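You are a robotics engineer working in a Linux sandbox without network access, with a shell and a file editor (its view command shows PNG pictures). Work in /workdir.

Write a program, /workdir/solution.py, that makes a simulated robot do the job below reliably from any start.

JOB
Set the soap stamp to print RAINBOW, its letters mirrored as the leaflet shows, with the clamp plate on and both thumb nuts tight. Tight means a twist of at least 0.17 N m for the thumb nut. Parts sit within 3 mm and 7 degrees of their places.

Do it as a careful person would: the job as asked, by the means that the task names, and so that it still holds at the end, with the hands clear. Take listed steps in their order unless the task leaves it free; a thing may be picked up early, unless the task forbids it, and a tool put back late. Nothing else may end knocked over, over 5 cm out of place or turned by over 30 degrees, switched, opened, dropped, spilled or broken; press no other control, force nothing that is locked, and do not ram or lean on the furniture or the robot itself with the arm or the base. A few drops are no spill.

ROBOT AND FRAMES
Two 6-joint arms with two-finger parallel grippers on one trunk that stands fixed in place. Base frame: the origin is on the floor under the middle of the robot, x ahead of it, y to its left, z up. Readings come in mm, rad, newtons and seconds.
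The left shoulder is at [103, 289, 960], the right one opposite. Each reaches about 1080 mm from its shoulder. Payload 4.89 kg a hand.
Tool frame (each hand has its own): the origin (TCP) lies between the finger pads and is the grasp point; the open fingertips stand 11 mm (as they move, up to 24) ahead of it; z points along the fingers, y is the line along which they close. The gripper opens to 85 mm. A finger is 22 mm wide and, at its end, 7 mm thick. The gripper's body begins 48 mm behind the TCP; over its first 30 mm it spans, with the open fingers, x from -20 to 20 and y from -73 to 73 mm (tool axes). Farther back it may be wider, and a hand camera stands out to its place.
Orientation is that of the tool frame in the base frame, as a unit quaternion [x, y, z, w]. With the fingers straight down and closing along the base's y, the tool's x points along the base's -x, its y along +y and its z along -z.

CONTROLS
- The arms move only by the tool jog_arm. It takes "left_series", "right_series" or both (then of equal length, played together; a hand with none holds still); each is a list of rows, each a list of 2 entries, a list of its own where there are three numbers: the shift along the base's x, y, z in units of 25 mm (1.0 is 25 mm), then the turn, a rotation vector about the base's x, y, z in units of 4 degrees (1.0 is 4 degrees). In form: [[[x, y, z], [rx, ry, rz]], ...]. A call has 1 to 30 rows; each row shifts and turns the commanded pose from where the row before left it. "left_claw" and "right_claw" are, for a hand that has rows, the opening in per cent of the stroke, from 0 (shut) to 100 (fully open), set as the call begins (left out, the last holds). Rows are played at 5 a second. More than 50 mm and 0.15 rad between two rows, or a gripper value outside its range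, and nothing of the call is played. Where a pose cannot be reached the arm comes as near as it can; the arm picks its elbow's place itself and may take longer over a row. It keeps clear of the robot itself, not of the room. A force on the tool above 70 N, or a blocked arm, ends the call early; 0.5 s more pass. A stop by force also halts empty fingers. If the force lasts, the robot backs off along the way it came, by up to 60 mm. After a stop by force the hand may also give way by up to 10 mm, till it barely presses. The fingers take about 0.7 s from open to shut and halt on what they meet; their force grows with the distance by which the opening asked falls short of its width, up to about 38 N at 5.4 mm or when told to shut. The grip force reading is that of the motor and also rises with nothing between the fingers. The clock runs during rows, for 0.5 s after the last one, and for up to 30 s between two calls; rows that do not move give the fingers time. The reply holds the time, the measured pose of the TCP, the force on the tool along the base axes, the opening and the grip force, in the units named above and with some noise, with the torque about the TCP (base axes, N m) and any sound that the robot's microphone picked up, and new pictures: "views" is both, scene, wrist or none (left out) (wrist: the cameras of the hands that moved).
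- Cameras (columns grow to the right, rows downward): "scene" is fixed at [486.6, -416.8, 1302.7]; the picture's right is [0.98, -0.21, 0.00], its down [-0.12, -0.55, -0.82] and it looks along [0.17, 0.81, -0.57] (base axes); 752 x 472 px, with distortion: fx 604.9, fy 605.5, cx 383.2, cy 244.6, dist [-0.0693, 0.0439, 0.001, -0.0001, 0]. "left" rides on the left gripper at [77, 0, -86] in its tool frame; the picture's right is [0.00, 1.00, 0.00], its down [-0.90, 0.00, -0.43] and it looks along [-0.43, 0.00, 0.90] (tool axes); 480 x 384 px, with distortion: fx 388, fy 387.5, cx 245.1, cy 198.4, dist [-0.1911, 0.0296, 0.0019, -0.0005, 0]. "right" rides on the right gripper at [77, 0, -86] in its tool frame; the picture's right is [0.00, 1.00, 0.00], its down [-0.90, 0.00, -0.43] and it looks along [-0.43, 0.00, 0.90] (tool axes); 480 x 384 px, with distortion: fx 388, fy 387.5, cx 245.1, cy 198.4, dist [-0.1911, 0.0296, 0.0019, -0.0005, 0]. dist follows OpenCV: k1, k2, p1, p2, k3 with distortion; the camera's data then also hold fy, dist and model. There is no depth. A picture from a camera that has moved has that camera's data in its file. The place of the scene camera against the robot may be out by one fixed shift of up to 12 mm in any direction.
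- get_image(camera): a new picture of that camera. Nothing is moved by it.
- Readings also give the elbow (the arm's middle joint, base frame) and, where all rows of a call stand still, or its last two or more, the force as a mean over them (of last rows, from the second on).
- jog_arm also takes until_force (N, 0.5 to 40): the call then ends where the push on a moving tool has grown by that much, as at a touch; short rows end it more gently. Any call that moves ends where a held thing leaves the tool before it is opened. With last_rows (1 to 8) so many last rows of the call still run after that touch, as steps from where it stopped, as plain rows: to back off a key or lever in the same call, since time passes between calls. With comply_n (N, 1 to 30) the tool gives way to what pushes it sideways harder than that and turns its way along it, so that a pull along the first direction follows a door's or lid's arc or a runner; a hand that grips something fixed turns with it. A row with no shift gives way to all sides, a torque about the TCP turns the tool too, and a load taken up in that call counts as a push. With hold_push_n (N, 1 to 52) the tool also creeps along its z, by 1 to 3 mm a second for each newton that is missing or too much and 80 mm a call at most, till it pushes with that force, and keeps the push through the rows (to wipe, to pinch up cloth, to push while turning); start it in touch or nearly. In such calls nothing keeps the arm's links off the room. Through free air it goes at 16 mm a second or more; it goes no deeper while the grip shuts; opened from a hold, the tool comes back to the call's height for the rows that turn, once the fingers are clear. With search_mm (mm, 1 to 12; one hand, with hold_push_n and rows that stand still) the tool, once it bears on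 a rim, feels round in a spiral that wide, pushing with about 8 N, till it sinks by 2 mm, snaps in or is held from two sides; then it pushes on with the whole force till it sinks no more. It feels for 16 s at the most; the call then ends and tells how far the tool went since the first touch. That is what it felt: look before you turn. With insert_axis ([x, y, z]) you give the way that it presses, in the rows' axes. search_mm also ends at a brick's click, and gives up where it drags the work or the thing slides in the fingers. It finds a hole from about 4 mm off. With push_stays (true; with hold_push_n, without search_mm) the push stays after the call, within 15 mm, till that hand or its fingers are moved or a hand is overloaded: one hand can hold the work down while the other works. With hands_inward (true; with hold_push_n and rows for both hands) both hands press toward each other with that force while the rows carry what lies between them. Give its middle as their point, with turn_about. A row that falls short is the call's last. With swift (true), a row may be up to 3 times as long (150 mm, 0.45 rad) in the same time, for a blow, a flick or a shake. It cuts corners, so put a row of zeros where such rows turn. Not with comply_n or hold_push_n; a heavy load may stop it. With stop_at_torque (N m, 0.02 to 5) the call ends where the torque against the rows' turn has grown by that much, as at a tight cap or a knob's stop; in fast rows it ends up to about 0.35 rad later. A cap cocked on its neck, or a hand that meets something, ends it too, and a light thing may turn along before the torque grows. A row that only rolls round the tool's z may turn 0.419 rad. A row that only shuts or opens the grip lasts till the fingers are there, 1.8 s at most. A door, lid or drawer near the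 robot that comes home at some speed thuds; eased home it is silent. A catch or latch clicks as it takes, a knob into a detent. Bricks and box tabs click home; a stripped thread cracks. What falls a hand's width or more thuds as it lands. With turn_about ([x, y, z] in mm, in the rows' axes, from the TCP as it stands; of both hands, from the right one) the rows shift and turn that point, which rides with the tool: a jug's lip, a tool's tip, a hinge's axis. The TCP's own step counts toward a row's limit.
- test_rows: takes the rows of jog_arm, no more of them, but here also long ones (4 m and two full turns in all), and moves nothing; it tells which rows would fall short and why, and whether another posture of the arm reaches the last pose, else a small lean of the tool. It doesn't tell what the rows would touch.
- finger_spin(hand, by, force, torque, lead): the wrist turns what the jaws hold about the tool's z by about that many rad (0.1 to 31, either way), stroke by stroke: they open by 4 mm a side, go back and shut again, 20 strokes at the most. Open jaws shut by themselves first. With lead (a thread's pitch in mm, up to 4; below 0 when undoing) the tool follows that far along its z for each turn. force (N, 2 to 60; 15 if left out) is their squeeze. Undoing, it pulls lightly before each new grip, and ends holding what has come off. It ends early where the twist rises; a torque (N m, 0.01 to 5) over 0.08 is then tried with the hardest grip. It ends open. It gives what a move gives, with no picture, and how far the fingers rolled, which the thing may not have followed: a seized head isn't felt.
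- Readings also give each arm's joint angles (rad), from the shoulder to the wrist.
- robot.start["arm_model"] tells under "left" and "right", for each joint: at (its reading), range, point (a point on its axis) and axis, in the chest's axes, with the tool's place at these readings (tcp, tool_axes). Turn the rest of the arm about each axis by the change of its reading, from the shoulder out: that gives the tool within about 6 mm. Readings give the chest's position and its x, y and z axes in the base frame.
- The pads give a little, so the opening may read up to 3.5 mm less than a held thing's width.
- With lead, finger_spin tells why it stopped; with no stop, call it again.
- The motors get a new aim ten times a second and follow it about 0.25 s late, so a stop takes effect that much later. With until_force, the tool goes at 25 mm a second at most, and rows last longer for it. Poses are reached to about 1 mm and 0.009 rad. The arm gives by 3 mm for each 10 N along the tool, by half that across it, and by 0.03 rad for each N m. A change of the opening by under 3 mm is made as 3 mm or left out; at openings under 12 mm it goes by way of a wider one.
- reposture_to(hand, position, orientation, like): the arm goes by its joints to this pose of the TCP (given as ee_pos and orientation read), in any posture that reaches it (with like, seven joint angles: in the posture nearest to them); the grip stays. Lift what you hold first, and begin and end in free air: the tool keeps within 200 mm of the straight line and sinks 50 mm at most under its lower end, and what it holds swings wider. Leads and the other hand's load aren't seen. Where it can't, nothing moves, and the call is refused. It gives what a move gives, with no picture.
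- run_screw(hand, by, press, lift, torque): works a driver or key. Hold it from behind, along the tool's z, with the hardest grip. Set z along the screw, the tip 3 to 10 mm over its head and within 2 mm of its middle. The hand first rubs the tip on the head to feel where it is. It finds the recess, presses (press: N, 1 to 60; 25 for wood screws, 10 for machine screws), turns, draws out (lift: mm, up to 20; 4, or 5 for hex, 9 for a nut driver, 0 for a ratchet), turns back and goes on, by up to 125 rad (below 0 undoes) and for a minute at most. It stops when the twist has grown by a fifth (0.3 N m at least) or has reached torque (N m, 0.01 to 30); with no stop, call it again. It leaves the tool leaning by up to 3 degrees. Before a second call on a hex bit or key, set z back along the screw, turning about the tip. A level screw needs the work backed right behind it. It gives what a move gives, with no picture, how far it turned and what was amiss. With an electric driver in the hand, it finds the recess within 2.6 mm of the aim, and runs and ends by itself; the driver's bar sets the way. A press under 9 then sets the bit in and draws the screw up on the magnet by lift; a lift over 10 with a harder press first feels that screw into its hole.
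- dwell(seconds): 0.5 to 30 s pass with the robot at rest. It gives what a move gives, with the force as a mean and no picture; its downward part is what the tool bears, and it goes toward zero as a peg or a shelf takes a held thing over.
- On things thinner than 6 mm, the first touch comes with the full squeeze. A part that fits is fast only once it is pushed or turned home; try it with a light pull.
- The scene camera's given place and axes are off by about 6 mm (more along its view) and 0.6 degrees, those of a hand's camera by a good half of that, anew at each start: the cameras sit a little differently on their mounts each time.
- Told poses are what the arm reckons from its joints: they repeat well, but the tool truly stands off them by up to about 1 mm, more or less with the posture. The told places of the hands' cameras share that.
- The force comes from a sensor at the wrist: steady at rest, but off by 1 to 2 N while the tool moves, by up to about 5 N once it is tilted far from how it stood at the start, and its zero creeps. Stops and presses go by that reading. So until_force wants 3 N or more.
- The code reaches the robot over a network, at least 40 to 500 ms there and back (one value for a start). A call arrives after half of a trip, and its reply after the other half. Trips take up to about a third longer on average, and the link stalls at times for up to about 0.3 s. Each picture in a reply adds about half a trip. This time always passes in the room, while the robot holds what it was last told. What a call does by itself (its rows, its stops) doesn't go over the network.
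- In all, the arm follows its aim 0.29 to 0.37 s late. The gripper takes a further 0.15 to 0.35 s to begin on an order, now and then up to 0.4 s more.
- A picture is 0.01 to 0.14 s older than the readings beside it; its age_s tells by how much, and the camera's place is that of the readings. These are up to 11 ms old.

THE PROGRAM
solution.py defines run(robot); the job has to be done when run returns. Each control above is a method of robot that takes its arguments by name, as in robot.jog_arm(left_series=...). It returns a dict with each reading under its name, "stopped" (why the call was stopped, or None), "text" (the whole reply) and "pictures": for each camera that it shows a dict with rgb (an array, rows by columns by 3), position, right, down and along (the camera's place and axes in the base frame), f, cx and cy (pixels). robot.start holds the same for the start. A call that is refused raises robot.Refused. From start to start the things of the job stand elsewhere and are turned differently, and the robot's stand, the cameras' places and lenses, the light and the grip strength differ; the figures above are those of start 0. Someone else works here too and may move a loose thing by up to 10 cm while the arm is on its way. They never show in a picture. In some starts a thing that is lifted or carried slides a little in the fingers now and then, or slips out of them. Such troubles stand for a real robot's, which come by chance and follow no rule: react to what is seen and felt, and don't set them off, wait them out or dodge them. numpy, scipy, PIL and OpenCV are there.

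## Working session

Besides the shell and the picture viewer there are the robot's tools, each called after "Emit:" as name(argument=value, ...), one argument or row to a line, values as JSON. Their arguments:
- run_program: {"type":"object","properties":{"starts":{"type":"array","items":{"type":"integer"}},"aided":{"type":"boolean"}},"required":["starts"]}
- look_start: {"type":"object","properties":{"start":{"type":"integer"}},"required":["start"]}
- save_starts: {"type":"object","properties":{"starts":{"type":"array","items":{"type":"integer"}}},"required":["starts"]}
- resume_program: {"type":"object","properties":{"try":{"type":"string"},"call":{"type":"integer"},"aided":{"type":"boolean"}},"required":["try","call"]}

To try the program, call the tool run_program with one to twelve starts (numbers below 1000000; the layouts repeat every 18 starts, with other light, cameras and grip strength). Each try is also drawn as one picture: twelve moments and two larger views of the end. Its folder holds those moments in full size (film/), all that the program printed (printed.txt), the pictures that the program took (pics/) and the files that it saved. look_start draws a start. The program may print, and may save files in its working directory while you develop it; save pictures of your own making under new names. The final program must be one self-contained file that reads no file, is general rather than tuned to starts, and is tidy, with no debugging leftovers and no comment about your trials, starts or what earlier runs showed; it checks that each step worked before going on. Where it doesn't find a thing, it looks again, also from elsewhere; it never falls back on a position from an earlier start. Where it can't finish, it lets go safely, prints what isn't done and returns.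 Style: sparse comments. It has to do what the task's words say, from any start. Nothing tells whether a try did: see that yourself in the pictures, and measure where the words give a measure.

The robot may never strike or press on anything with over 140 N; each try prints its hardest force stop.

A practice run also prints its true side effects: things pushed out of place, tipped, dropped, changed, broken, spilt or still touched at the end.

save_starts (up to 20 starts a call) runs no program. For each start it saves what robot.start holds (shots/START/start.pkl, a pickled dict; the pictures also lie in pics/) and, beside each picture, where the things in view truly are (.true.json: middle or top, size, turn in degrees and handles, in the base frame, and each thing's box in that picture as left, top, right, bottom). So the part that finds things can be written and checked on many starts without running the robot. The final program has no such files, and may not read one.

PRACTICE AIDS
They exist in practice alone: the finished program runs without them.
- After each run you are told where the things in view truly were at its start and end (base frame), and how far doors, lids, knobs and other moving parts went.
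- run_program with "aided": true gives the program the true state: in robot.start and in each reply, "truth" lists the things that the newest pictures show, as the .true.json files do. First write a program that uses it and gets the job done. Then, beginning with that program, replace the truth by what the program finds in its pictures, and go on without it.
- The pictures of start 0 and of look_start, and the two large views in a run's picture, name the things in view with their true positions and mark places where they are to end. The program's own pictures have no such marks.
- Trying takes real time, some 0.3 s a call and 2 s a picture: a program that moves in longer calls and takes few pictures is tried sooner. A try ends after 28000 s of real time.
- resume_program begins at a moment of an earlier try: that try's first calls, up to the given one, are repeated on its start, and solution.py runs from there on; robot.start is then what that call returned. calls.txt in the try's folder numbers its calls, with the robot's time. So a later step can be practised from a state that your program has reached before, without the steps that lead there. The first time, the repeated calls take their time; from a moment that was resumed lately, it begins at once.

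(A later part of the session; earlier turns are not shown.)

```bash
cd /workdir && ls && wc -l src/*.py && cat build.sh && cat src/i_job.py
```

```text
__pycache__
bak
build.sh
dev
pics
resume.sh
runs
shots
solution.py
src
start0
tools_montage.py
view
  233 src/a_geometry.py
   73 src/b_camera.py
   53 src/c_room.py
  299 src/d_vision.py
  127 src/d_vision2.py
  160 src/e_arm.py
   91 src/f_planner.py
  197 src/g_scene.py
   93 src/h_grasps.py
  442 src/i_job.py
 1768 total
#!/bin/bash
# usage: build.sh [extra files]; "final" = no recorder
cd /workdir
if [ "$1" = final ]; then cat src/*.py | grep -v '#DBG' > solution.py; else cat src/*.py "$@" dev/rec.py > solution.py; fi
python3 -m py_compile solution.py && wc -l solution.py


# The job

SWEEP = [(90, 130, 40), (90, 300, 0), (90, 470, -40), (270, 470, -40), (270, 300, 0), (270, 130, 40)]


class Job:
    def __init__(self, robot):
        self.robot, self.arm = robot, Arm(robot)
        self.scene = Scene(self.arm.view())
        self.room = self.scene.room
        self.planner = Planner(self.arm, self.room, self.scene.things)
        self.held = self.grasp = self.grip = self.first_grip = None
        self.barred = []

    @property
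    def row_end(self):
        return sum(WIDTH.get(t.name, 0) for t in self.scene.mounted) - POCKET_END

    # Moving and looking

    def load(self):
        """The held thing, in a list, at its present pose."""
        if self.held is None:
            return []
        self.held.pose = self.arm.pose @ self.grip
        return [self.held]

    def go(self, tool, opening=None, picture=False):
        load = apply(self.grip, self.held.shape.hull) if self.held else None
        poses = self.planner.route(tool, self.arm.opening if opening is None else opening, load)
        self.arm.follow(poses, opening, picture)
        self.check_grip()
        if not close(self.arm.pose, tool, 8, 5):
            self.barred.append(tool @ inv(HOVER))
            raise Trouble("the arm fell short of a pose")

    def rise(self, height):
        self.arm.follow(self.arm.between(self.arm.pose, shift(z=height) @ self.arm.pose, 15))
        self.check_grip()

    def picture(self, tool, opening=None):
        self.go(tool, opening, picture=True)
        return self.arm.view()

    def look(self, tool, opening=None):
        view = self.picture(tool, opening)
        self.scene.observe(view, self.load())
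        return view

    def look_at(self, target, span, heading):
        return self.look(self.planner.viewpoint(target, span, heading), 85)

    def sweep(self):
        return [((self.room.front + x, self.room.left - y, self.room.top), heading) for x, y, heading in SWEEP]

    def survey(self):
        self.robot.jog_arm(right_series=[row((np.array([380, -380, 1080]) - self.robot.start["right_ee_pos"]) / 16)] * 16)
        self.room.back, self.room.slant, self.room.right = self.room.front + 340, 0, self.room.left - 600
        self.scene.learn([self.picture(self.planner.viewpoint(target, 310, heading), 85) for target, heading in self.sweep()])
        dbg("room", {k: round(float(v), 2) for k, v in self.room.__dict__.items()}, calibrate.dbg) #DBG
        dbg([(t.name, *place(t.pose)[:2].round().astype(int).tolist(), round(yaw(t.pose))) for t in self.scene.things]) #DBG

    def search(self, name, spot, span=260):
        target = np.r_[spot[:2], self.room.top + 10]
        self.scene.hunt(name, [self.picture(self.planner.viewpoint(target, span, heading, 10), 85) for heading in (-110, 0, 110)])

    def find(self, name):
        """The thing of that name. If it isn't known, it is looked for, first where it was and then all over."""
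        scene = self.scene
        for thing in [t for t in scene.things if t.stray and t.misses]:
            scene.forget(thing)
            self.search(thing.name, thing.middle)
        doubted = [t.middle for t in scene.things if t.name == name and t.misses]
        last = doubted[-1] if doubted else scene.last_seen.get(name, place(self.planner.hub()))
        spots = [last] + sorted((spot for spot, _ in self.sweep()), key=lambda spot: norm(spot - last))
        tried = []
        while not scene.candidate(name):
            glimpses = [spot for spot in scene.glimpses if all(norm((spot - other)[:2]) > 30 for other in tried)]
            if not glimpses + spots:
                raise GiveUp(f"the {title(name)} was not found")
            tried.append(glimpses[-1] if glimpses else spots.pop(0))
            self.search(name, tried[-1], 240 if glimpses else 290)
        scene.glimpses.clear()
        return scene.candidate(name)

    # Taking and setting down

    def check_grip(self):
        if self.held and abs(self.arm.opening - self.grasp.width) > 3.5:
            raise Trouble(f"the {title(self.held.name)} slipped")

    def reachable(self, thing, pose, grasp, margin=0):
        tool = pose @ grasp.tool
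        return not any(close(tool, T, 8, 20) for T in self.barred) and all(
            self.planner.clearance(T, grasp.opening, skip=[thing]) >= margin
            for T in (tool, tool @ HOVER, LIFT @ tool, tool @ shift(z=-15), tool @ shift(z=-30)))

    def direct_grasp(self, thing, pose, goal):
        """A grasp that is free at the pose and at the goal, with the least turning of the hand."""
        heading = self.arm.split(self.arm.pose)[0]
        options = fitting_grasps(thing.name, pose)
        if thing.name not in ("holder", "plate"):
            options.sort(key=lambda g: abs(self.arm.split(pose @ g.tool)[0] - heading))
        skip = [thing] + ([self.scene.holder] + self.scene.mounted if goal[2, 3] > self.room.top + 5 else [])
        for grasp in options:
            there = self.goal_for(thing, goal, grasp) @ grasp.tool
            if self.reachable(thing, pose, grasp) and all(
                    self.planner.free(T, grasp.opening, skip=skip) for T in (there, LIFT @ there)):
                return grasp
        return None

    def goal_for(self, thing, goal, grasp):
        if thing.name == "nut":
            return shift(*place(goal)) @ turn(z=-yaw(grasp.tool @ DOWN))
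        return goal

    def moves(self, thing, pose, stance, spots):
        """Ways to take the thing from a pose and to put it down in a stance: the grasp and the new pose."""
        footprints = self.planner.footprints([thing])
        grasps = (next((g for g in group if self.reachable(thing, pose, g)), None)
                  for group in moving_grasps(thing.name, pose, stance))
        for grasp in islice(filter(None, grasps), 16):
            closed, heading = grasp.closed(), heading_between(stance, pose)
            raised = shift(z=max(0, 1.3 - closed.lowest(stance)))
            for spot, swing in product(spots, (0, 30, -30, 60, -60, 90, -90, 135, -135, 180)):
                new = spot @ turn(z=heading + swing) @ stance
                if self.planner.vacant(thing, new, footprints) and self.reachable(thing, raised @ new, closed):
                    yield grasp, new

    def regrasp(self, thing, pose, good, spots, extra):
        """The first of 1 + extra moves that end with the thing upright in a good pose."""
        for stance in stances(thing.name)[:None if extra else 1]:
            for grasp, new in islice(self.moves(thing, pose, stance, spots), 10 if extra else 100):
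                if self.regrasp(thing, new, good, spots, extra - 1) if extra else good(new):
                    return grasp, new
        return None

    def plan(self, thing, goal):
        """A grasp, and where to put the thing down first if it can't go straight to the goal."""
        for swing in () if thing.stray else (0, 180) if thing.name in ("O", "N", "I", "plate") else (0,):
            grasp = self.direct_grasp(thing, thing.pose @ turn(z=swing), goal)
            if grasp:
                thing.pose = thing.pose @ turn(z=swing)
                return grasp, None
        spots = self.planner.spots(thing)
        for extra in range(3):
            move = self.regrasp(thing, thing.pose, lambda pose: self.direct_grasp(thing, pose, goal), spots, extra)
            if move:
                return move
        thing.misses = 1
        raise Trouble(f"the {title(thing.name)} cannot be reached")

    def fetch(self, name, goal):
        """Takes up the thing in a grasp that suits its goal, setting it down on the way if need be."""
        for _ in range(10):
            thing = self.find(name)
            grasp, spot = self.plan(thing, goal)
            planned = copy(thing)
            view = self.look(thing.pose @ grasp.tool @ HOVER, grasp.opening)
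            if thing.misses or thing.name != planned.name:
                continue
            if thing.seen_in is not view:
                self.scene.refit(thing, view)
            if close(planned.pose, thing.pose, 10, 15) and self.reachable(thing, thing.pose, grasp, -1.5):
                self.take(thing, grasp)
                if spot is None:
                    return
                self.set_down(spot)
        raise Trouble(f"no good grasp of the {title(name)}")

    def take(self, thing, grasp):
        tool = thing.pose @ grasp.tool
        dbg("take", thing.name, thing.middle, round(yaw(thing.pose)), round(tilt(thing.pose)), "heading, lean", self.arm.split(tool), grasp.width, grasp.opening, "t", self.arm.reading["time_s"]) #DBG
        touched = self.arm.feel([tool @ shift(z=-45), tool], 7, 5)
        if not touched:
            self.arm.set_opening(0)
        if abs(self.arm.opening - grasp.width) > 3.5 or touched:
            if self.arm.opening > 4:
                self.barred.append(tool)
            self.arm.set_opening(grasp.opening)
            thing.misses = 1
            raise Trouble(f"the fingers missed the {title(thing.name)}")
        self.scene.things.remove(thing)
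        self.held, self.grasp = thing, grasp
        self.grip = grasp.squared(inv(self.arm.pose) @ thing.pose)
        before = self.grip #DBG
        self.load()
        level = turn(z=yaw(self.arm.pose @ turn(z=-90)) + 90)
        fit(thing, [self.arm.view()], self.scene.things, (1.5,) + (0.001,) * 5, level, (3, 2, 1.5))
        self.grip = self.first_grip = inv(self.arm.pose) @ thing.pose
        dbg("  first", place(self.grip) - place(before), support(self.arm.view(), thing, self.scene.things)) #DBG
        self.rise(LIFT[2, 3])

    def measure_grip(self, view):
        self.held.pose = self.arm.pose @ self.first_grip
        share = fit_held(self.held, view, self.scene.things)
        grip = inv(self.arm.pose) @ self.held.pose
        dbg("  grip", self.held.name, share, support(view, self.held, self.scene.things)[1], glyph_match(view, self.held), place(grip) - place(self.first_grip), rotvec(grip @ inv(self.first_grip))[1]) #DBG
        if share > 0.38:
            self.grip = grip

    def release(self):
        thing = self.load()[0]
        self.arm.set_opening(self.grasp.opening - 2)
        self.held = None
        self.scene.put(thing, thing.pose)
        return thing

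    def set_down(self, pose):
        self.measure_grip(self.look(LIFT @ pose @ inv(self.grip)))
        if not self.planner.vacant(self.held, pose, self.planner.footprints(self.scene.mounted), 4):
            raise Trouble(f"the place for the {title(self.held.name)} is taken")
        tool = pose @ inv(self.grip)
        touched = self.arm.feel([shift(z=45) @ tool, shift(z=5) @ tool], 6, 5) or self.arm.lower(12)
        self.measure_grip(self.arm.view())
        error = self.load()[0].middle - apply(pose, self.held.shape.centre)
        dbg("  down", touched, error, round(tilt(pose)), self.arm.split(tool)) #DBG
        if not touched or error[2] > 15:
            raise Trouble(f"the {title(self.held.name)} did not come to rest on the table")
        thing = self.release()
        self.scene.put(thing, shift(*error[:2]) @ pose)
        thing.number = next(NUMBERS)
        if thing.stray or abs(error[2]) > 4:
            thing.stray, thing.misses = True, 1
        self.arm.follow(self.arm.between(self.arm.pose, self.arm.pose @ HOVER, 15))

    # The holder

    def workable(self, pose, margin=0):
        """Whether the hand can stand upright over the whole of a holder at that pose, and turn over the studs."""
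        return all(self.planner.clearance(pose @ shift(x, 0, z) @ attitude(heading - yaw(pose)), 36,
                                          skip=self.scene.things) > margin
                   for x, z, heading in product((-STUD, STUD), (54, 110), (0, 90, -90, 140, -140)))

    def holder(self):
        """The holder, drawn a little way out first if the arm has no room over it."""
        holder = self.find("holder")
        if self.workable(holder.pose):
            return holder
        self.scene.refit(holder, self.look_at(holder.middle, 230, 0))
        footprints = self.planner.footprints([holder] + self.scene.mounted)
        moves = sorted(product(range(-150, 151, 10), range(-150, 151, 10), range(-24, 25, 8)),
                       key=lambda m: np.hypot(m[0], m[1]) + abs(m[2]) / 3)
        for x, y, angle in moves:
            pose = shift(x, y) @ holder.pose @ turn(z=angle)
            if self.planner.vacant(holder, pose, footprints, 14) and self.workable(pose, 4):
                for grasp in fitting_grasps("holder", pose):
                    if self.reachable(holder, holder.pose, grasp) and self.reachable(holder, pose, grasp):
                        dbg("move holder", x, y, angle) #DBG
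                        self.scene.refit(holder, self.look(holder.pose @ grasp.tool @ HOVER, grasp.opening))
                        self.take(holder, grasp)
                        self.set_down(pose)
                        self.scene.refit(holder, self.look_at(holder.middle, 230, 0))
                        return holder
        raise Trouble("there is no room for the arm over the holder")

    # The steps

    def height(self):
        """Of the held thing over the holder's underside."""
        return (inv(self.scene.holder.pose) @ self.load()[0].pose)[2, 3]

    def over(self, seat, height, x=0, y=0):
        """The tool's pose that has the held thing over its seat, which is a pose in the holder's frame."""
        return self.scene.holder.pose @ shift(x, y, height - seat[2, 3]) @ seat @ inv(self.grip)

    def aim(self, seat, height, side=0):
        """Looks at the held thing and the holder from above the seat."""
        view = self.picture(self.over(seat, height, y=side))
        self.measure_grip(view)
        self.scene.refit(self.scene.holder, view, self.load())

    def sink(self, seat, clear, play, offsets, weights, tolerance, tilts=(-0.5, 0, 0.5)):
        """Lowers the held thing from a clear height onto its seat, trying the offsets in turn where it is held up."""
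        holder = self.scene.holder
        weights = np.diag(weights) @ holder.pose[:2, :2].T
        for x, y in offsets:
            if self.arm.feel([self.over(seat, clear + 1, x, y)], 5, 3):
                self.rise(7)
            view = self.arm.view()
            self.measure_grip(view)
            if self.held.name != "plate":
                self.scene.refit(holder, view, self.load())
            self.arm.settle(self.over(seat, clear, x, y), place(self.grip), weights, tolerance, tilts)
            before = place(inv(holder.pose @ seat) @ self.load()[0].pose) #DBG
            touched = self.arm.lower(self.height() - seat[2, 3] + 4)
            dbg("  sink", (x, y), before, touched, place(inv(holder.pose @ seat) @ self.load()[0].pose), self.arm.force @ holder.pose[:3, :3]) #DBG
            if self.height() > seat[2, 3] + play:
                self.measure_grip(self.arm.view())
            if touched and self.height() < seat[2, 3] + play:
                return
            self.rise(max(3, round(clear - self.height())))
        raise Trouble(f"the {title(self.held.name)} did not go in")

    def mount(self, part, seat):
        self.scene.put(part, self.scene.holder.pose @ seat)
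        self.scene.mounted.append(part)
        self.confirm(part, self.picture(LIFT @ self.arm.pose))

    def in_place(self, part, view):
        """Whether a mounted part shows on its seat, in this view or in a further one."""
        for heading in (0, -60, 60):
            self.scene.refit(self.scene.holder, view)
            if self.scene.shows(part, view):
                return True
            view = self.look_at(part.middle, 190, heading)
        return False

    def confirm(self, part, view):
        if not self.in_place(part, view):
            self.scene.mounted.remove(part)
            part.stray, part.misses = True, 1
            raise Trouble(f"the {title(part.name)} is not on its seat")

    def set_letter(self, name):
        holder, width = self.holder(), WIDTH[name]
        gap = min(3, (POCKET_END - self.row_end - width) / 2)
        seat = shift(self.row_end + gap + width / 2, 0, POCKET_FLOOR)
        self.fetch(name, holder.pose @ seat)
        self.aim(seat, 58)
        offsets = [(0, 0), (0, 0.6), (0, -0.6), (1.2, 0), (-1.2, 0), (0, 1.2), (0, -1.2)]
        self.sink(seat, RIM + 2.5, 3.5, offsets, (0.3, 1), 0.25)
        if name != ROW[-1]:
            self.close_up(gap)
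            seat = shift(-gap) @ seat
        self.mount(self.release(), seat)

    def close_up(self, gap):
        """Slides the held letter along the pocket till it meets the row."""
        along = self.scene.holder.pose[:3, 0]
        self.arm.jog([row(UP - along * max(0, round(gap - 2)))] + [STILL] * 3)
        rest = self.arm.force @ along
        for _ in range(6):
            self.arm.jog([row(-along)] + [STILL] * 3)
            dbg("  slide", place(inv(self.scene.holder.pose) @ self.load()[0].pose) - (self.row_end + WIDTH[self.held.name] / 2, 0, 12), self.arm.force @ self.scene.holder.pose[:3, :3]) #DBG
            if self.arm.force @ along - rest > 1.3:
                return

    def set_plate(self):
        holder, seat = self.holder(), shift(z=RIM)
        self.fetch("plate", holder.pose @ seat)
        self.aim(seat, 66, 55 * np.sign((inv(holder.pose) @ self.load()[0].pose)[1, 3]))
        self.go(self.over(seat, 62))
        self.sink(seat, 51, 3, [(0, 0), (0, 0.7), (0, -0.7), (0.9, 0), (-0.9, 0)], (1, 1), 0.45, (0,))
        self.mount(self.release(), seat)

    def set_nut(self, stud):
        holder = self.holder()
        self.fetch("nut", holder.pose @ shift(stud, 0, PLATE_TOP))
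        seat = inv(holder.pose) @ self.goal_for(self.held, holder.pose @ shift(stud, 0, NUT_START), self.grasp)
        self.aim(seat, 58)
        self.sink(seat, STUD_TOP + 3, 1.8, [(0, 0), (1, 0), (-1, 0), (0, 1), (0, -1), (2, 0), (-2, 0)], (1, 1), 0.4)
        nut = self.release()
        self.arm.settle(holder.pose @ seat @ self.grasp.tool, (0, 0, 16), np.eye(2), 0.5, (0,))
        rolled = 0
        for _ in range(6):
            stopped = self.arm.call("finger_spin", hand="left", by=25, force=15, torque=0.3, lead=1.0)
            rolled += self.arm.reading["fingers rolled"]
            dbg("  spin", stopped, rolled, place(inv(holder.pose @ seat @ self.grasp.tool) @ self.arm.pose), self.arm.split(self.arm.pose)) #DBG
            if "torque" in (stopped or ""):
                break
        self.mount(nut, shift(stud, 0, PLATE_TOP))

    def set_next(self):
        done = len(self.scene.mounted)
        if done < len(ROW):
            self.set_letter(ROW[done])
        elif done == len(ROW):
            self.set_plate()
        else:
            self.set_nut(-STUD if done == len(ROW) + 1 else STUD)
        self.scene.recalibrate()

    def restore(self, name):
        """Stands a spare letter up again where it was, if a falling thing has hit it."""
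        home = self.scene.homes[name]
        self.look_at(place(home), 230, 0)
        thing = self.find(name)
        if thing.stray or not close(thing.pose, home, 35, 22):
            self.fetch(name, home)
            self.set_down(home)

    def attempt(self, step, *arguments):
        for failures in range(10):
            checkpoint(self) #DBG
            try:
                if failures:
                    self.recover()
                return step(*arguments)
            except Trouble as trouble:
                print(f"{trouble}; trying again")
                dbg("TROUBLE", trouble, place(self.arm.pose), self.arm.opening) #DBG
        raise GiveUp("one step kept going wrong")

    def assemble(self):
        while len(self.scene.mounted) < len(ROW) + 3:
            self.attempt(self.set_next)
        for name in self.scene.homes:
            self.attempt(self.restore, name)
        self.look_at(self.scene.holder.middle, 230, 0)

    def recover(self):
        """Gets the hand free and empty, and finds out where a thing has gone that fell."""
        way = place(self.arm.came_from) - place(self.arm.pose)
        spot = place(self.arm.pose) + way * min(0.5, 55 / max(norm(way), 1))
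        self.arm.jog([STILL] * 3)
        thing = self.held
        if thing and self.arm.opening < 4:
            self.held, self.scene.last_seen[thing.name] = None, spot
            self.scene.homes = {**{t.name: t.pose for t in self.scene.loose if t.name in "PE"}, **self.scene.homes}
        elif thing:
            self.grasp.width = self.arm.opening
        self.rise(max(3, self.room.top + 85 - self.arm.pose[2, 3]))
        if self.held:
            self.put_away()
            for part in self.scene.mounted[-1:]:
                self.confirm(part, self.look_at(part.middle, 190, 0))
        elif thing:
            self.search(thing.name, spot)

    def put_away(self):
        thing, footprints = self.load()[0], self.planner.footprints(self.scene.mounted)
        grasp = copy(self.grasp)
        grasp.tool = inv(self.grip)
        stances_by_fit = sorted(stances(thing.name), key=lambda stance: slope(stance @ grasp.tool))
        for stance, spot, swing in product(stances_by_fit, self.planner.spots(thing), (0, 45, -45, 90, -90)):
            pose = spot @ turn(z=heading_between(stance, thing.pose) + swing) @ stance
            if self.planner.vacant(thing, pose, footprints) and self.reachable(thing, pose, grasp, -3):
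                thing.stray = True
                return self.set_down(pose)
        raise GiveUp(f"there is no place to put the {title(thing.name)}")


def run(robot):
    try:
        job = Job(robot)
        job.survey()
        job.assemble()
    except GiveUp as reason:
        print("not finished:", reason)
```

```bash
cd /workdir && cat src/a_geometry.py src/b_camera.py src/c_room.py src/e_arm.py
```

```text
"""Sets the soap stamp to RAINBOW. The left arm does the work and finds all parts with its hand camera.

Lengths are in mm, angles in degrees; poses are 4 x 4 matrices in the base frame.
"""
from copy import copy
from functools import lru_cache
from itertools import combinations, count, islice, product

import cv2
import numpy as np
from scipy.optimize import least_squares
from scipy.spatial import cKDTree
from scipy.spatial.transform import Rotation

ROW = "WOBNIAR"
SAME_BOTH_WAYS = ("O", "N", "I", "holder", "plate")
WIDTH = dict(W=21.0, O=16.9, B=13.4, N=15.0, I=9.4, A=16.1, R=14.3, P=12.4, E=11.6)
TABLE_HEIGHT = 740.0
POCKET_END, POCKET_FLOOR, RIM, STUD, STUD_TOP, PLATE_TOP = 54.5, 12.0, 20.0, 88.0, 37.0, 28.0
REST_HEIGHT, NUT_START = 14.0, 33.6
UP = np.array([0.0, 0.0, 1.0])
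NUMBERS = count()


class Trouble(Exception):
    """A step did not work and may be tried again."""


class GiveUp(Exception):
    """The job cannot be finished."""


# Poses

def shift(x=0.0, y=0.0, z=0.0):
    T = np.eye(4)
    T[:3, 3] = x, y, z
    return T


def turn(x=0.0, y=0.0, z=0.0):
    T = np.eye(4)
    T[:3, :3] = cv2.Rodrigues(np.radians([x, y, z]))[0]
    return T


def inv(T):
    out = np.eye(4)
    out[:3, :3] = T[:3, :3].T
    out[:3, 3] = -T[:3, 3] @ T[:3, :3]
    return out


def apply(T, points):
    return np.asarray(points, float) @ T[:3, :3].T + T[:3, 3]


def place(T):
    return T[:3, 3]


def rotvec(T):
    return Rotation.from_matrix(T[:3, :3]).as_rotvec(degrees=True)


def yaw(T):
    return np.degrees(np.arctan2(T[1, 0], T[0, 0]))


def tilt(T):
    return np.degrees(np.arccos(np.clip(T[2, 2], -1, 1)))


def wrap(angle, period=360):
    return (angle + period / 2) % period - period / 2


def norm(v):
    return np.linalg.norm(v, axis=-1)


def distance(A, B):
    return norm(place(A) - place(B))


def close(A, B, length, angle):
    return distance(A, B) < length and norm(rotvec(A @ inv(B))) < angle


DOWN = turn(y=180)


# Shapes

def box(half_x, half_y, bottom, top, x=0.0, y=0.0):
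    return [(x - half_x, y - half_y, bottom), (x + half_x, y + half_y, top)]


def corners(boxes):
    return np.array([c for lo, hi in boxes for c in product(*zip(lo, hi))], float)


def box_gap(points, boxes):
    """Lower bound of the distance from each point to the nearest box, negative inside."""
    p = points[:, None]
    return np.maximum(boxes[:, 0] - p, p - boxes[:, 1]).max(2).min(1)


def blocked(points, eye, boxes, grow):
    """Which points have a box between them and the eye."""
    ray = eye - points
    ray = np.where(abs(ray) < 1e-6, 1e-6, ray)[:, None]
    a = (boxes[:, 0] - grow - points[:, None]) / ray
    b = (boxes[:, 1] + grow - points[:, None]) / ray
    enter, leave = np.minimum(a, b).max(2), np.maximum(a, b).min(2)
    return ((enter < leave) & (leave > 0) & (enter < 1)).any(1)


def loop(points):
    return list(zip(points, points[1:] + points[:1]))


def rectangle(half_x, half_y, z):
    return loop([(-half_x, -half_y, z), (half_x, -half_y, z), (half_x, half_y, z), (-half_x, half_y, z)])


def uprights(half_x, half_y, bottom, top):
    return [((x, y, bottom), (x, y, top)) for x in (-half_x, half_x) for y in (-half_y, half_y)]


def circle(radius, z, x=0.0, sides=12):
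    radius /= np.cos(np.pi / sides)
    return loop([(x + radius * np.cos(a), radius * np.sin(a), z) for a in np.arange(sides) * 2 * np.pi / sides])


def edge_samples(edges, spacing):
    points, tangents = [], []
    for a, b in np.array(edges, float):
        length = norm(b - a)
        count = max(1, int((length - 1) / spacing))
        points += [a + (b - a) * (k + 0.5) / count for k in range(count)]
        tangents += [(b - a) / length] * count
    return np.array(points), np.array(tangents)


class Shape:
    """Visible edges, upright rods (x, radius, bottom, top) and the boxes that fill the solid."""

    def __init__(self, edges, boxes, rods=(), spacing=2.0):
        self.points, self.tangents = edge_samples(edges, spacing)
        self.boxes = np.array(boxes, float)
        self.rods = rods
        self.hull = np.vstack([self.points[::2], corners(boxes)])
        self.radius = norm(self.hull).max()
        self.centre = self.boxes[0].mean(0) * UP

    def frame(self, eye):
        """Points close together on all edges that show from the eye."""
        ribs = [(a, b) for part in self.boxes for a, b in combinations(corners([part]), 2) if np.sum(a != b) == 1]
        points = np.vstack([edge_samples(ribs, 1.0)[0], self.outline(eye)[0]])
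        return points[~blocked(points, eye, self.boxes, -0.25)]

    def outline(self, eye):
        points, tangents = [self.points], [self.tangents]
        for x, radius, bottom, top in self.rods:
            side = np.cross(eye - (x, 0, 0), UP)
            side *= radius / max(norm(side), 1e-6)
            for sign, z in product((-1, 1), np.arange(bottom + 1, top - 0.5, 1.5)):
                points.append([sign * side + (x, 0, z)])
                tangents.append([UP])
        return np.vstack(points), np.vstack(tangents)


def block_shape(width):
    w = width / 2
    edges = rectangle(w, 8.95, 34) + rectangle(w, 12, 0) + uprights(w, 8.95, 8, 34) + uprights(w, 12, 0, 8)
    edges += [((-w, y, 8), (w, y, 8)) for y in (-12, 12)]
    return Shape(edges, [box(w, 8.95, 0, 34), box(w, 12, 0, 8), box(w - 2, 7, 34, 36)])


SHAPES = {name: block_shape(width) for name, width in WIDTH.items()}
SHAPES["holder"] = Shape(
    rectangle(106, 23.6, RIM) + rectangle(POCKET_END, 12.85, RIM),
    [box(106, 23.6, 0, RIM)] + [box(2, 2, RIM, STUD_TOP, x) for x in (-STUD, STUD)],
    [(x, 2.95, RIM + 2, STUD_TOP) for x in (-STUD, STUD)], 2.5)
SHAPES["plate"] = Shape(
    rectangle(104.2, 19.7, 8) + rectangle(55.4, 9.75, 8) + circle(3.6, 8, -STUD, 8) + circle(3.6, 8, STUD, 8),
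    [box(104.2, 5, 0, 8, y=y) for y in (-14.7, 14.7)] + [box(24.4, 19.7, 0, 8, x) for x in (-79.8, 79.8)], (), 2.5)
SHAPES["nut"] = Shape(
    circle(12.05, 14, sides=28) + circle(3.3, 14, sides=14) + circle(12.05, 4, sides=28)
    + circle(5.7, 0, sides=20) + circle(3.3, 0, sides=14),
    [box(11.2, 4.8, 4, 14), box(4.8, 11.2, 4, 14), box(8.6, 8.6, 4, 14), box(4.5, 4.5, 0, 4)], [(0, 12.2, 4, 14)])
SHAPES["rest"] = Shape(
    rectangle(76, 8, REST_HEIGHT),
    [box(76, 8, 0, REST_HEIGHT)] + [box(6, 28, 0, REST_HEIGHT, x) for x in (-70, 70)], (), 4.0)


class Thing:
    """A stray is a thing that has fallen and does not stand squarely on the table."""

    stray = False

    def __init__(self, name, pose, seen_from=np.inf):
        self.name, self.pose, self.seen_from = name, pose, seen_from
        self.misses, self.seen_in, self.number = 0, None, next(NUMBERS)

    @property
    def shape(self):
        return SHAPES[self.name]

    @property
    def middle(self):
        return apply(self.pose, self.shape.centre)


def fingertip(opening):
    """How far the fingertips stand ahead of the TCP."""
    return 24 - 57.15 * (1 - np.sqrt(1 - (opening / 114.3 - 0.087) ** 2))


@lru_cache(None)
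def finger_boxes(opening):
    tip, half = fingertip(opening), opening / 2
    parts = [(11, 0, 7.5, 38, 0), (8, 7, 14, 45, 4), (12, 7, 36, 64, 39), (14, 20, 44, 85, 50)]
    return np.array([box(x, (b - a) / 2, tip - back, tip - front, y=side * (half + (a + b) / 2))
                     for x, a, b, back, front in parts for side in (-1, 1)])


@lru_cache(None)
def hand_boxes(opening):
    body = [box(22, opening / 4 + 54, -98, fingertip(opening) - 58), box(42, 45, -200, -76),
            box(36, 20, -126, -74, x=70), box(16, 20, -144, -84, x=-50)]
    return np.vstack([finger_boxes(opening), body])


# Pictures

class View:
    """One picture of the hand camera. All views share the correction of the camera's mount."""

    mount = np.eye(4)

    def __init__(self, picture, tool, opening):
        self.rgb = np.asarray(picture["rgb"], np.float32)
        self.tool, self.opening = tool, int(round(opening))
        self.focal = np.array([picture["f"], picture.get("fy", picture["f"])])
        self.centre = np.array([picture["cx"], picture["cy"]])
        self.dist = np.array(picture.get("dist", np.zeros(5)), float)
        u, _, vt = np.linalg.svd(np.array([picture["right"], picture["down"], picture["along"]]).T)
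        self.told = shift(*picture["position"])
        self.told[:3, :3] = u @ vt

    @property
    def pose(self):
        return self.told @ View.mount

    @property
    def eye(self):
        return place(self.pose)

    def project(self, points):
        q = apply(inv(self.pose), points)
        x, y = q[..., 0] / np.maximum(q[..., 2], 1), q[..., 1] / np.maximum(q[..., 2], 1)
        r = np.minimum(x * x + y * y, 1.5)
        k1, k2, p1, p2, k3 = self.dist
        gain = 1 + r * (k1 + r * (k2 + r * k3))
        u = x * gain + 2 * p1 * x * y + p2 * (r + 2 * x * x)
        v = y * gain + 2 * p2 * x * y + p1 * (r + 2 * y * y)
        return np.stack([u, v], -1) * self.focal + self.centre

    def inside(self, uv, border=5):
        return ((uv > border) & (uv < np.array(self.rgb.shape[1::-1]) - 1 - border)).all(-1)

    def sees(self, points, border=5):
        back = inv(self.tool)
        hidden = blocked(apply(back, points), apply(back, self.eye), finger_boxes(self.opening), 0.3)
        return self.inside(self.project(points), border) & ~hidden

    def sample(self, uv, image=None):
        flat = uv.reshape(len(uv), -1, 2).astype(np.float32)
        out = cv2.remap(self.rgb if image is None else image, flat, None, cv2.INTER_LINEAR,
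                        borderMode=cv2.BORDER_REPLICATE)
        return out.reshape(uv.shape[:-1] + out.shape[2:])

    def free_mask(self):
        """1 where the picture does not show the fingers."""
        mask = np.ones(self.rgb.shape[:2], np.uint8)
        for part in finger_boxes(self.opening):
            outline = cv2.convexHull(self.project(apply(self.tool, corners([part]))).astype(np.int32))
            cv2.fillConvexPoly(mask, outline, 0)
        return cv2.erode(mask, np.ones((9, 9), np.uint8))

    def flatten(self, points):
        """The colours at a grid of points, and which of them are in sight."""
        uv = self.project(points)
        return self.sample(uv), self.inside(uv, 1) & (self.sample(uv, self.free_mask()) > 0)


def grid(T, half_x, half_y, step):
    x, y = np.meshgrid(np.arange(-half_x, half_x + 1e-6, step), np.arange(-half_y, half_y + 1e-6, step),
                       indexing="ij")
    return apply(T, np.stack([x, y, 0 * x], -1))


def warmth(rgb):
    return np.log((rgb[..., 0] + 8) / (rgb[..., 2] + 8))


# The room

def table_tone(view):
    """The warmth of the table top: the coolest colour that fills a good part of the picture."""
    values = cv2.GaussianBlur(warmth(view.rgb), (0, 0), 1.5)[view.free_mask() > 0]
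    levels = np.arange(-1, 1, 0.01)
    share = np.array([np.mean(abs(values - level) < 0.04) for level in levels])
    first = levels[np.argmax(share > min(0.05, share.max() / 2))]
    return float(np.median(values[abs(values - first - 0.04) < 0.08]))


class Room:
    """The table's top and edges. The wall stands at its left edge and the leaflet leans back at its far side."""

    def __init__(self, view):
        self.top, self.tone = TABLE_HEIGHT, table_tone(view)
        self.measure([view])

    def measure(self, views):
        cells = grid(shift(750, 300, self.top), 540, 600, 3)
        seen, cool = np.zeros((2,) + cells.shape[:2], np.float32)
        for view in views:
            rgb, valid = view.flatten(cells)
            seen += valid
            cool += valid & (cv2.blur(warmth(rgb), (3, 3)) < self.tone + 0.14)
        mask = cv2.morphologyEx((cool > 0.4 * seen).astype(np.uint8), cv2.MORPH_OPEN, np.ones((7, 7), np.uint8))
        count, labels, stats, _ = cv2.connectedComponentsWithStats(mask)
        if count < 2:
            raise GiveUp("the table is not in sight")
        table = labels == 1 + np.argmax(stats[1:, cv2.CC_STAT_AREA])
        x, y = cells[:, 0, 0], cells[0, :, 1]
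        columns = np.flatnonzero(table.sum(0) > 10)
        self.right, self.left = y[columns[0]], y[columns[-1]]
        self.front = np.median(x[table.argmax(0)[columns]])
        far = x[::-1][table[::-1].argmax(0)[columns]]
        lines = product(np.arange(-0.45, 0.46, 0.015), np.arange(far.min(), far.max(), 2))
        self.slant, self.back = max(lines, key=lambda l: np.sum(abs(far - l[1] - l[0] * (y[columns] - self.left + 300)) < 5))

    def behind(self, points):
        """How far points lie beyond the leaflet's foot."""
        return points[..., 0] - self.back - self.slant * (points[..., 1] - self.left + 300)

    def holds(self, points, margin=0.0):
        x, y = points[..., 0], points[..., 1]
        return (np.minimum.reduce([x - self.front, self.left - y, y - self.right]) > margin) & (self.behind(points) < -max(margin, 0))

    def gap(self, points):
        y, height = points[:, 1], points[:, 2] - self.top
        beside = np.minimum(np.maximum(y - self.right + 8, height - 23), np.maximum(y - self.right + 75, height - 130))
        leaflet = 0.8 * (0.7 * height - self.behind(points)) - 6
        return min(height.min(), (self.left - y).min(), leaflet.min(), beside.min())


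# The arm

STILL = [[0.0, 0.0, 0.0], [0.0, 0.0, 0.0]]


def row(step, rotation=(0, 0, 0)):
    return [[float(s) / 25 for s in step], [float(r) / 4 for r in rotation]]


def attitude(heading, lean=(0, 0)):
    """The hand pointing down, turned to a heading and then leant by a rotation vector about x and y."""
    return turn(*lean) @ turn(z=heading) @ DOWN


class Arm:
    def __init__(self, robot):
        self.robot, self.reading = robot, robot.start
        self.came_from = self.pose
        model = robot.start["arm_model"]["left"]
        point = np.array(model["point"], float) + robot.start["chest position"]
        tcp = np.array(model["tcp"], float) + robot.start["chest position"]
        across, along = np.array(model["axis"][1]), np.array(model["tool_axes"][2])
        self.base = point[0]
        self.hand_length = (tcp - point[5]) @ along
        self.wrist_length = norm(tcp - self.hand_length * along - point[5])
        self.offset = (self.base - point[5]) @ across
        self.wrist_offset = (point[4] - point[5]) @ across
        self.reach = norm(np.cross(point[3] - point[1], across)) + norm(np.cross(point[4] - point[3], across))
        self.roll_limit = np.degrees(model["range"][6][1]) - 6

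    @property
    def pose(self):
        T = shift(*self.reading["left_ee_pos"])
        T[:3, :3] = Rotation.from_quat(self.reading["left_orientation"]).as_matrix()
        return T

    @property
    def opening(self):
        return float(self.reading["left_grip_width"])

    @property
    def force(self):
        return np.array(self.reading.get("left_mean force", self.reading["left_contact_force"]), float)

    def bearing(self, T):
        """The direction of the arm's plane."""
        x, y, _ = place(T) - self.hand_length * T[:3, 2] - self.base
        return np.arctan2(y, x) + np.arcsin(min(1, self.offset / np.hypot(x, y)))

    def wrist(self, T):
        """The middles of the wrist's joints, and the slack that is left to the arm's limits."""
        angle, along = self.bearing(T), T[:3, 2]
        across = np.array([-np.sin(angle), np.cos(angle), 0])
        link = np.cross(along, across)
        bend = norm(link)
        link /= max(bend, 1e-6)
        last = place(T) - self.hand_length * along
        middle = last - self.wrist_length * link
        first = middle + self.wrist_offset * across
        roll = np.degrees(np.arccos(np.clip(-T[:3, 0] @ link, -1, 1)))
        stretch = norm(first - self.base)
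        slack = min(self.reach - 12 - stretch, stretch - 230, self.roll_limit - roll, 100 * (bend - 0.45))
        return np.array([first, middle, last]), slack

    def split(self, T):
        """Heading and lean of a pose; the heading is counted so that the wrist never passes its stop."""
        axis = np.cross(-UP, T[:3, 2])
        lean = axis[:2] / max(norm(axis), 1e-9) * (180 - tilt(T))
        bearing = np.degrees(self.bearing(T))
        return bearing + wrap(yaw(inv(turn(*lean)) @ T @ DOWN) - bearing), lean

    def between(self, A, B, step=36.0, angle=7.5):
        """The poses of an even motion from A to B, without A."""
        (heading, lean), (heading_to, lean_to) = self.split(A), self.split(B)
        swing = np.hypot(heading_to - heading, norm(lean_to - lean))
        count = max(1, int(np.ceil(max(distance(A, B) / step, swing / angle))))
        return [shift(*(place(A) + t * (place(B) - place(A))))
                @ attitude(heading + t * (heading_to - heading), lean + t * (lean_to - lean))
                for t in np.arange(1, count + 1) / count]

    def jog(self, rows, opening=None, **options):
        if opening is not None:
            options["left_claw"] = float(np.clip(opening / 85 * 100, 0, 100))
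        return self.call("jog_arm", left_series=rows, **options)

    def call(self, control, **arguments):
        """Tells why the call was stopped, if it was."""
        try:
            self.came_from = self.pose
            self.reading = getattr(self.robot, control)(**arguments)
        except self.robot.Refused as refusal:
            raise Trouble(f"a move was refused: {refusal}")
        return self.reading["stopped"]

    def follow(self, poses, opening=None, picture=False):
        starts = [self.pose] + poses[:-1]
        rows = [row(place(B) - place(A), rotvec(B @ inv(A))) for A, B in zip(starts, poses)]
        rows += [STILL] * (2 if picture else 1)
        for first in range(0, len(rows), 30):
            views = "wrist" if picture and first + 30 >= len(rows) else "none"
            stopped = self.jog(rows[first:first + 30], opening if first == 0 else None, views=views)
            if stopped:
                raise Trouble(f"a move was stopped: {stopped}")

    def view(self):
        if "left" not in (self.reading.get("pictures") or {}):
            self.reading = {**self.reading, "pictures": self.robot.get_image(camera="left")["pictures"]}
        return View(self.reading["pictures"]["left"], self.pose, self.opening)

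    def feel(self, stops, force, step):
        """Moves through the poses in steps of that size till it touches something; tells whether it did."""
        poses = [self.pose]
        for T in stops:
            poses += self.between(poses[-1], T, step, 4)
        rows = [row(place(B) - place(A), rotvec(B @ inv(A))) for A, B in zip(poses, poses[1:])]
        return self.push(rows, force)

    def push(self, rows, force):
        for first in range(0, len(rows), 28):
            stopped = self.jog(rows[first:first + 28] + [STILL] * 2, until_force=force)
            if stopped and "as was asked" not in stopped:
                raise Trouble(f"a move was stopped: {stopped}")
            if stopped:
                return True
        return False

    def lower(self, depth, force=4.0, step=1.5):
        count = max(1, int(np.ceil(depth / step)))
        return self.push([row(-UP * round(depth) / count)] * count, force)

    def settle(self, goal, point, weights, tolerance, tilts=(-0.5, 0, 0.5)):
        """Brings a point of the tool frame to where the goal has it.

        The arm aims in whole mm and half degrees, so small tilts make up the rest, and each correction
        ends with a short drop, which loads the joints as the way down will. weights: 2 x 2, on the level error.
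        """
        target = apply(goal, point)
        if not close(self.pose, goal, 8, 4):
            self.feel([goal], 5, 3)
        for _ in range(5):
            now = self.pose
            error, twist = target - apply(now, point), rotvec(goal @ inv(now))
            if norm(weights @ error[:2]) < tolerance and abs(error[2]) < 1 and abs(twist[2]) < 0.4 and norm(twist) < 1.3:
                return
            options = []
            for extra in product(tilts, tilts, [0]):
                rotation = np.round(2 * twist) / 2 + extra
                step = target - place(now) - apply(turn(*rotation), now[:3, :3] @ point)
                cost = norm(weights @ (step - np.round(step))[:2]) ** 2 + 0.05 * norm(rotation - twist) ** 2
                options.append((cost, np.round(step), rotation))
            _, step, rotation = min(options, key=lambda option: option[0])
            if self.jog([row(step + 3 * UP, rotation), STILL, row(-3 * UP), STILL]):
                raise Trouble(f"a move was stopped: {self.reading['stopped']}")

    def set_opening(self, opening):
        self.jog([STILL], opening)
        if abs(self.opening - opening) > 2 and self.reading["left_gripper_force"] < 25:
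            self.jog([STILL] * 3)
```

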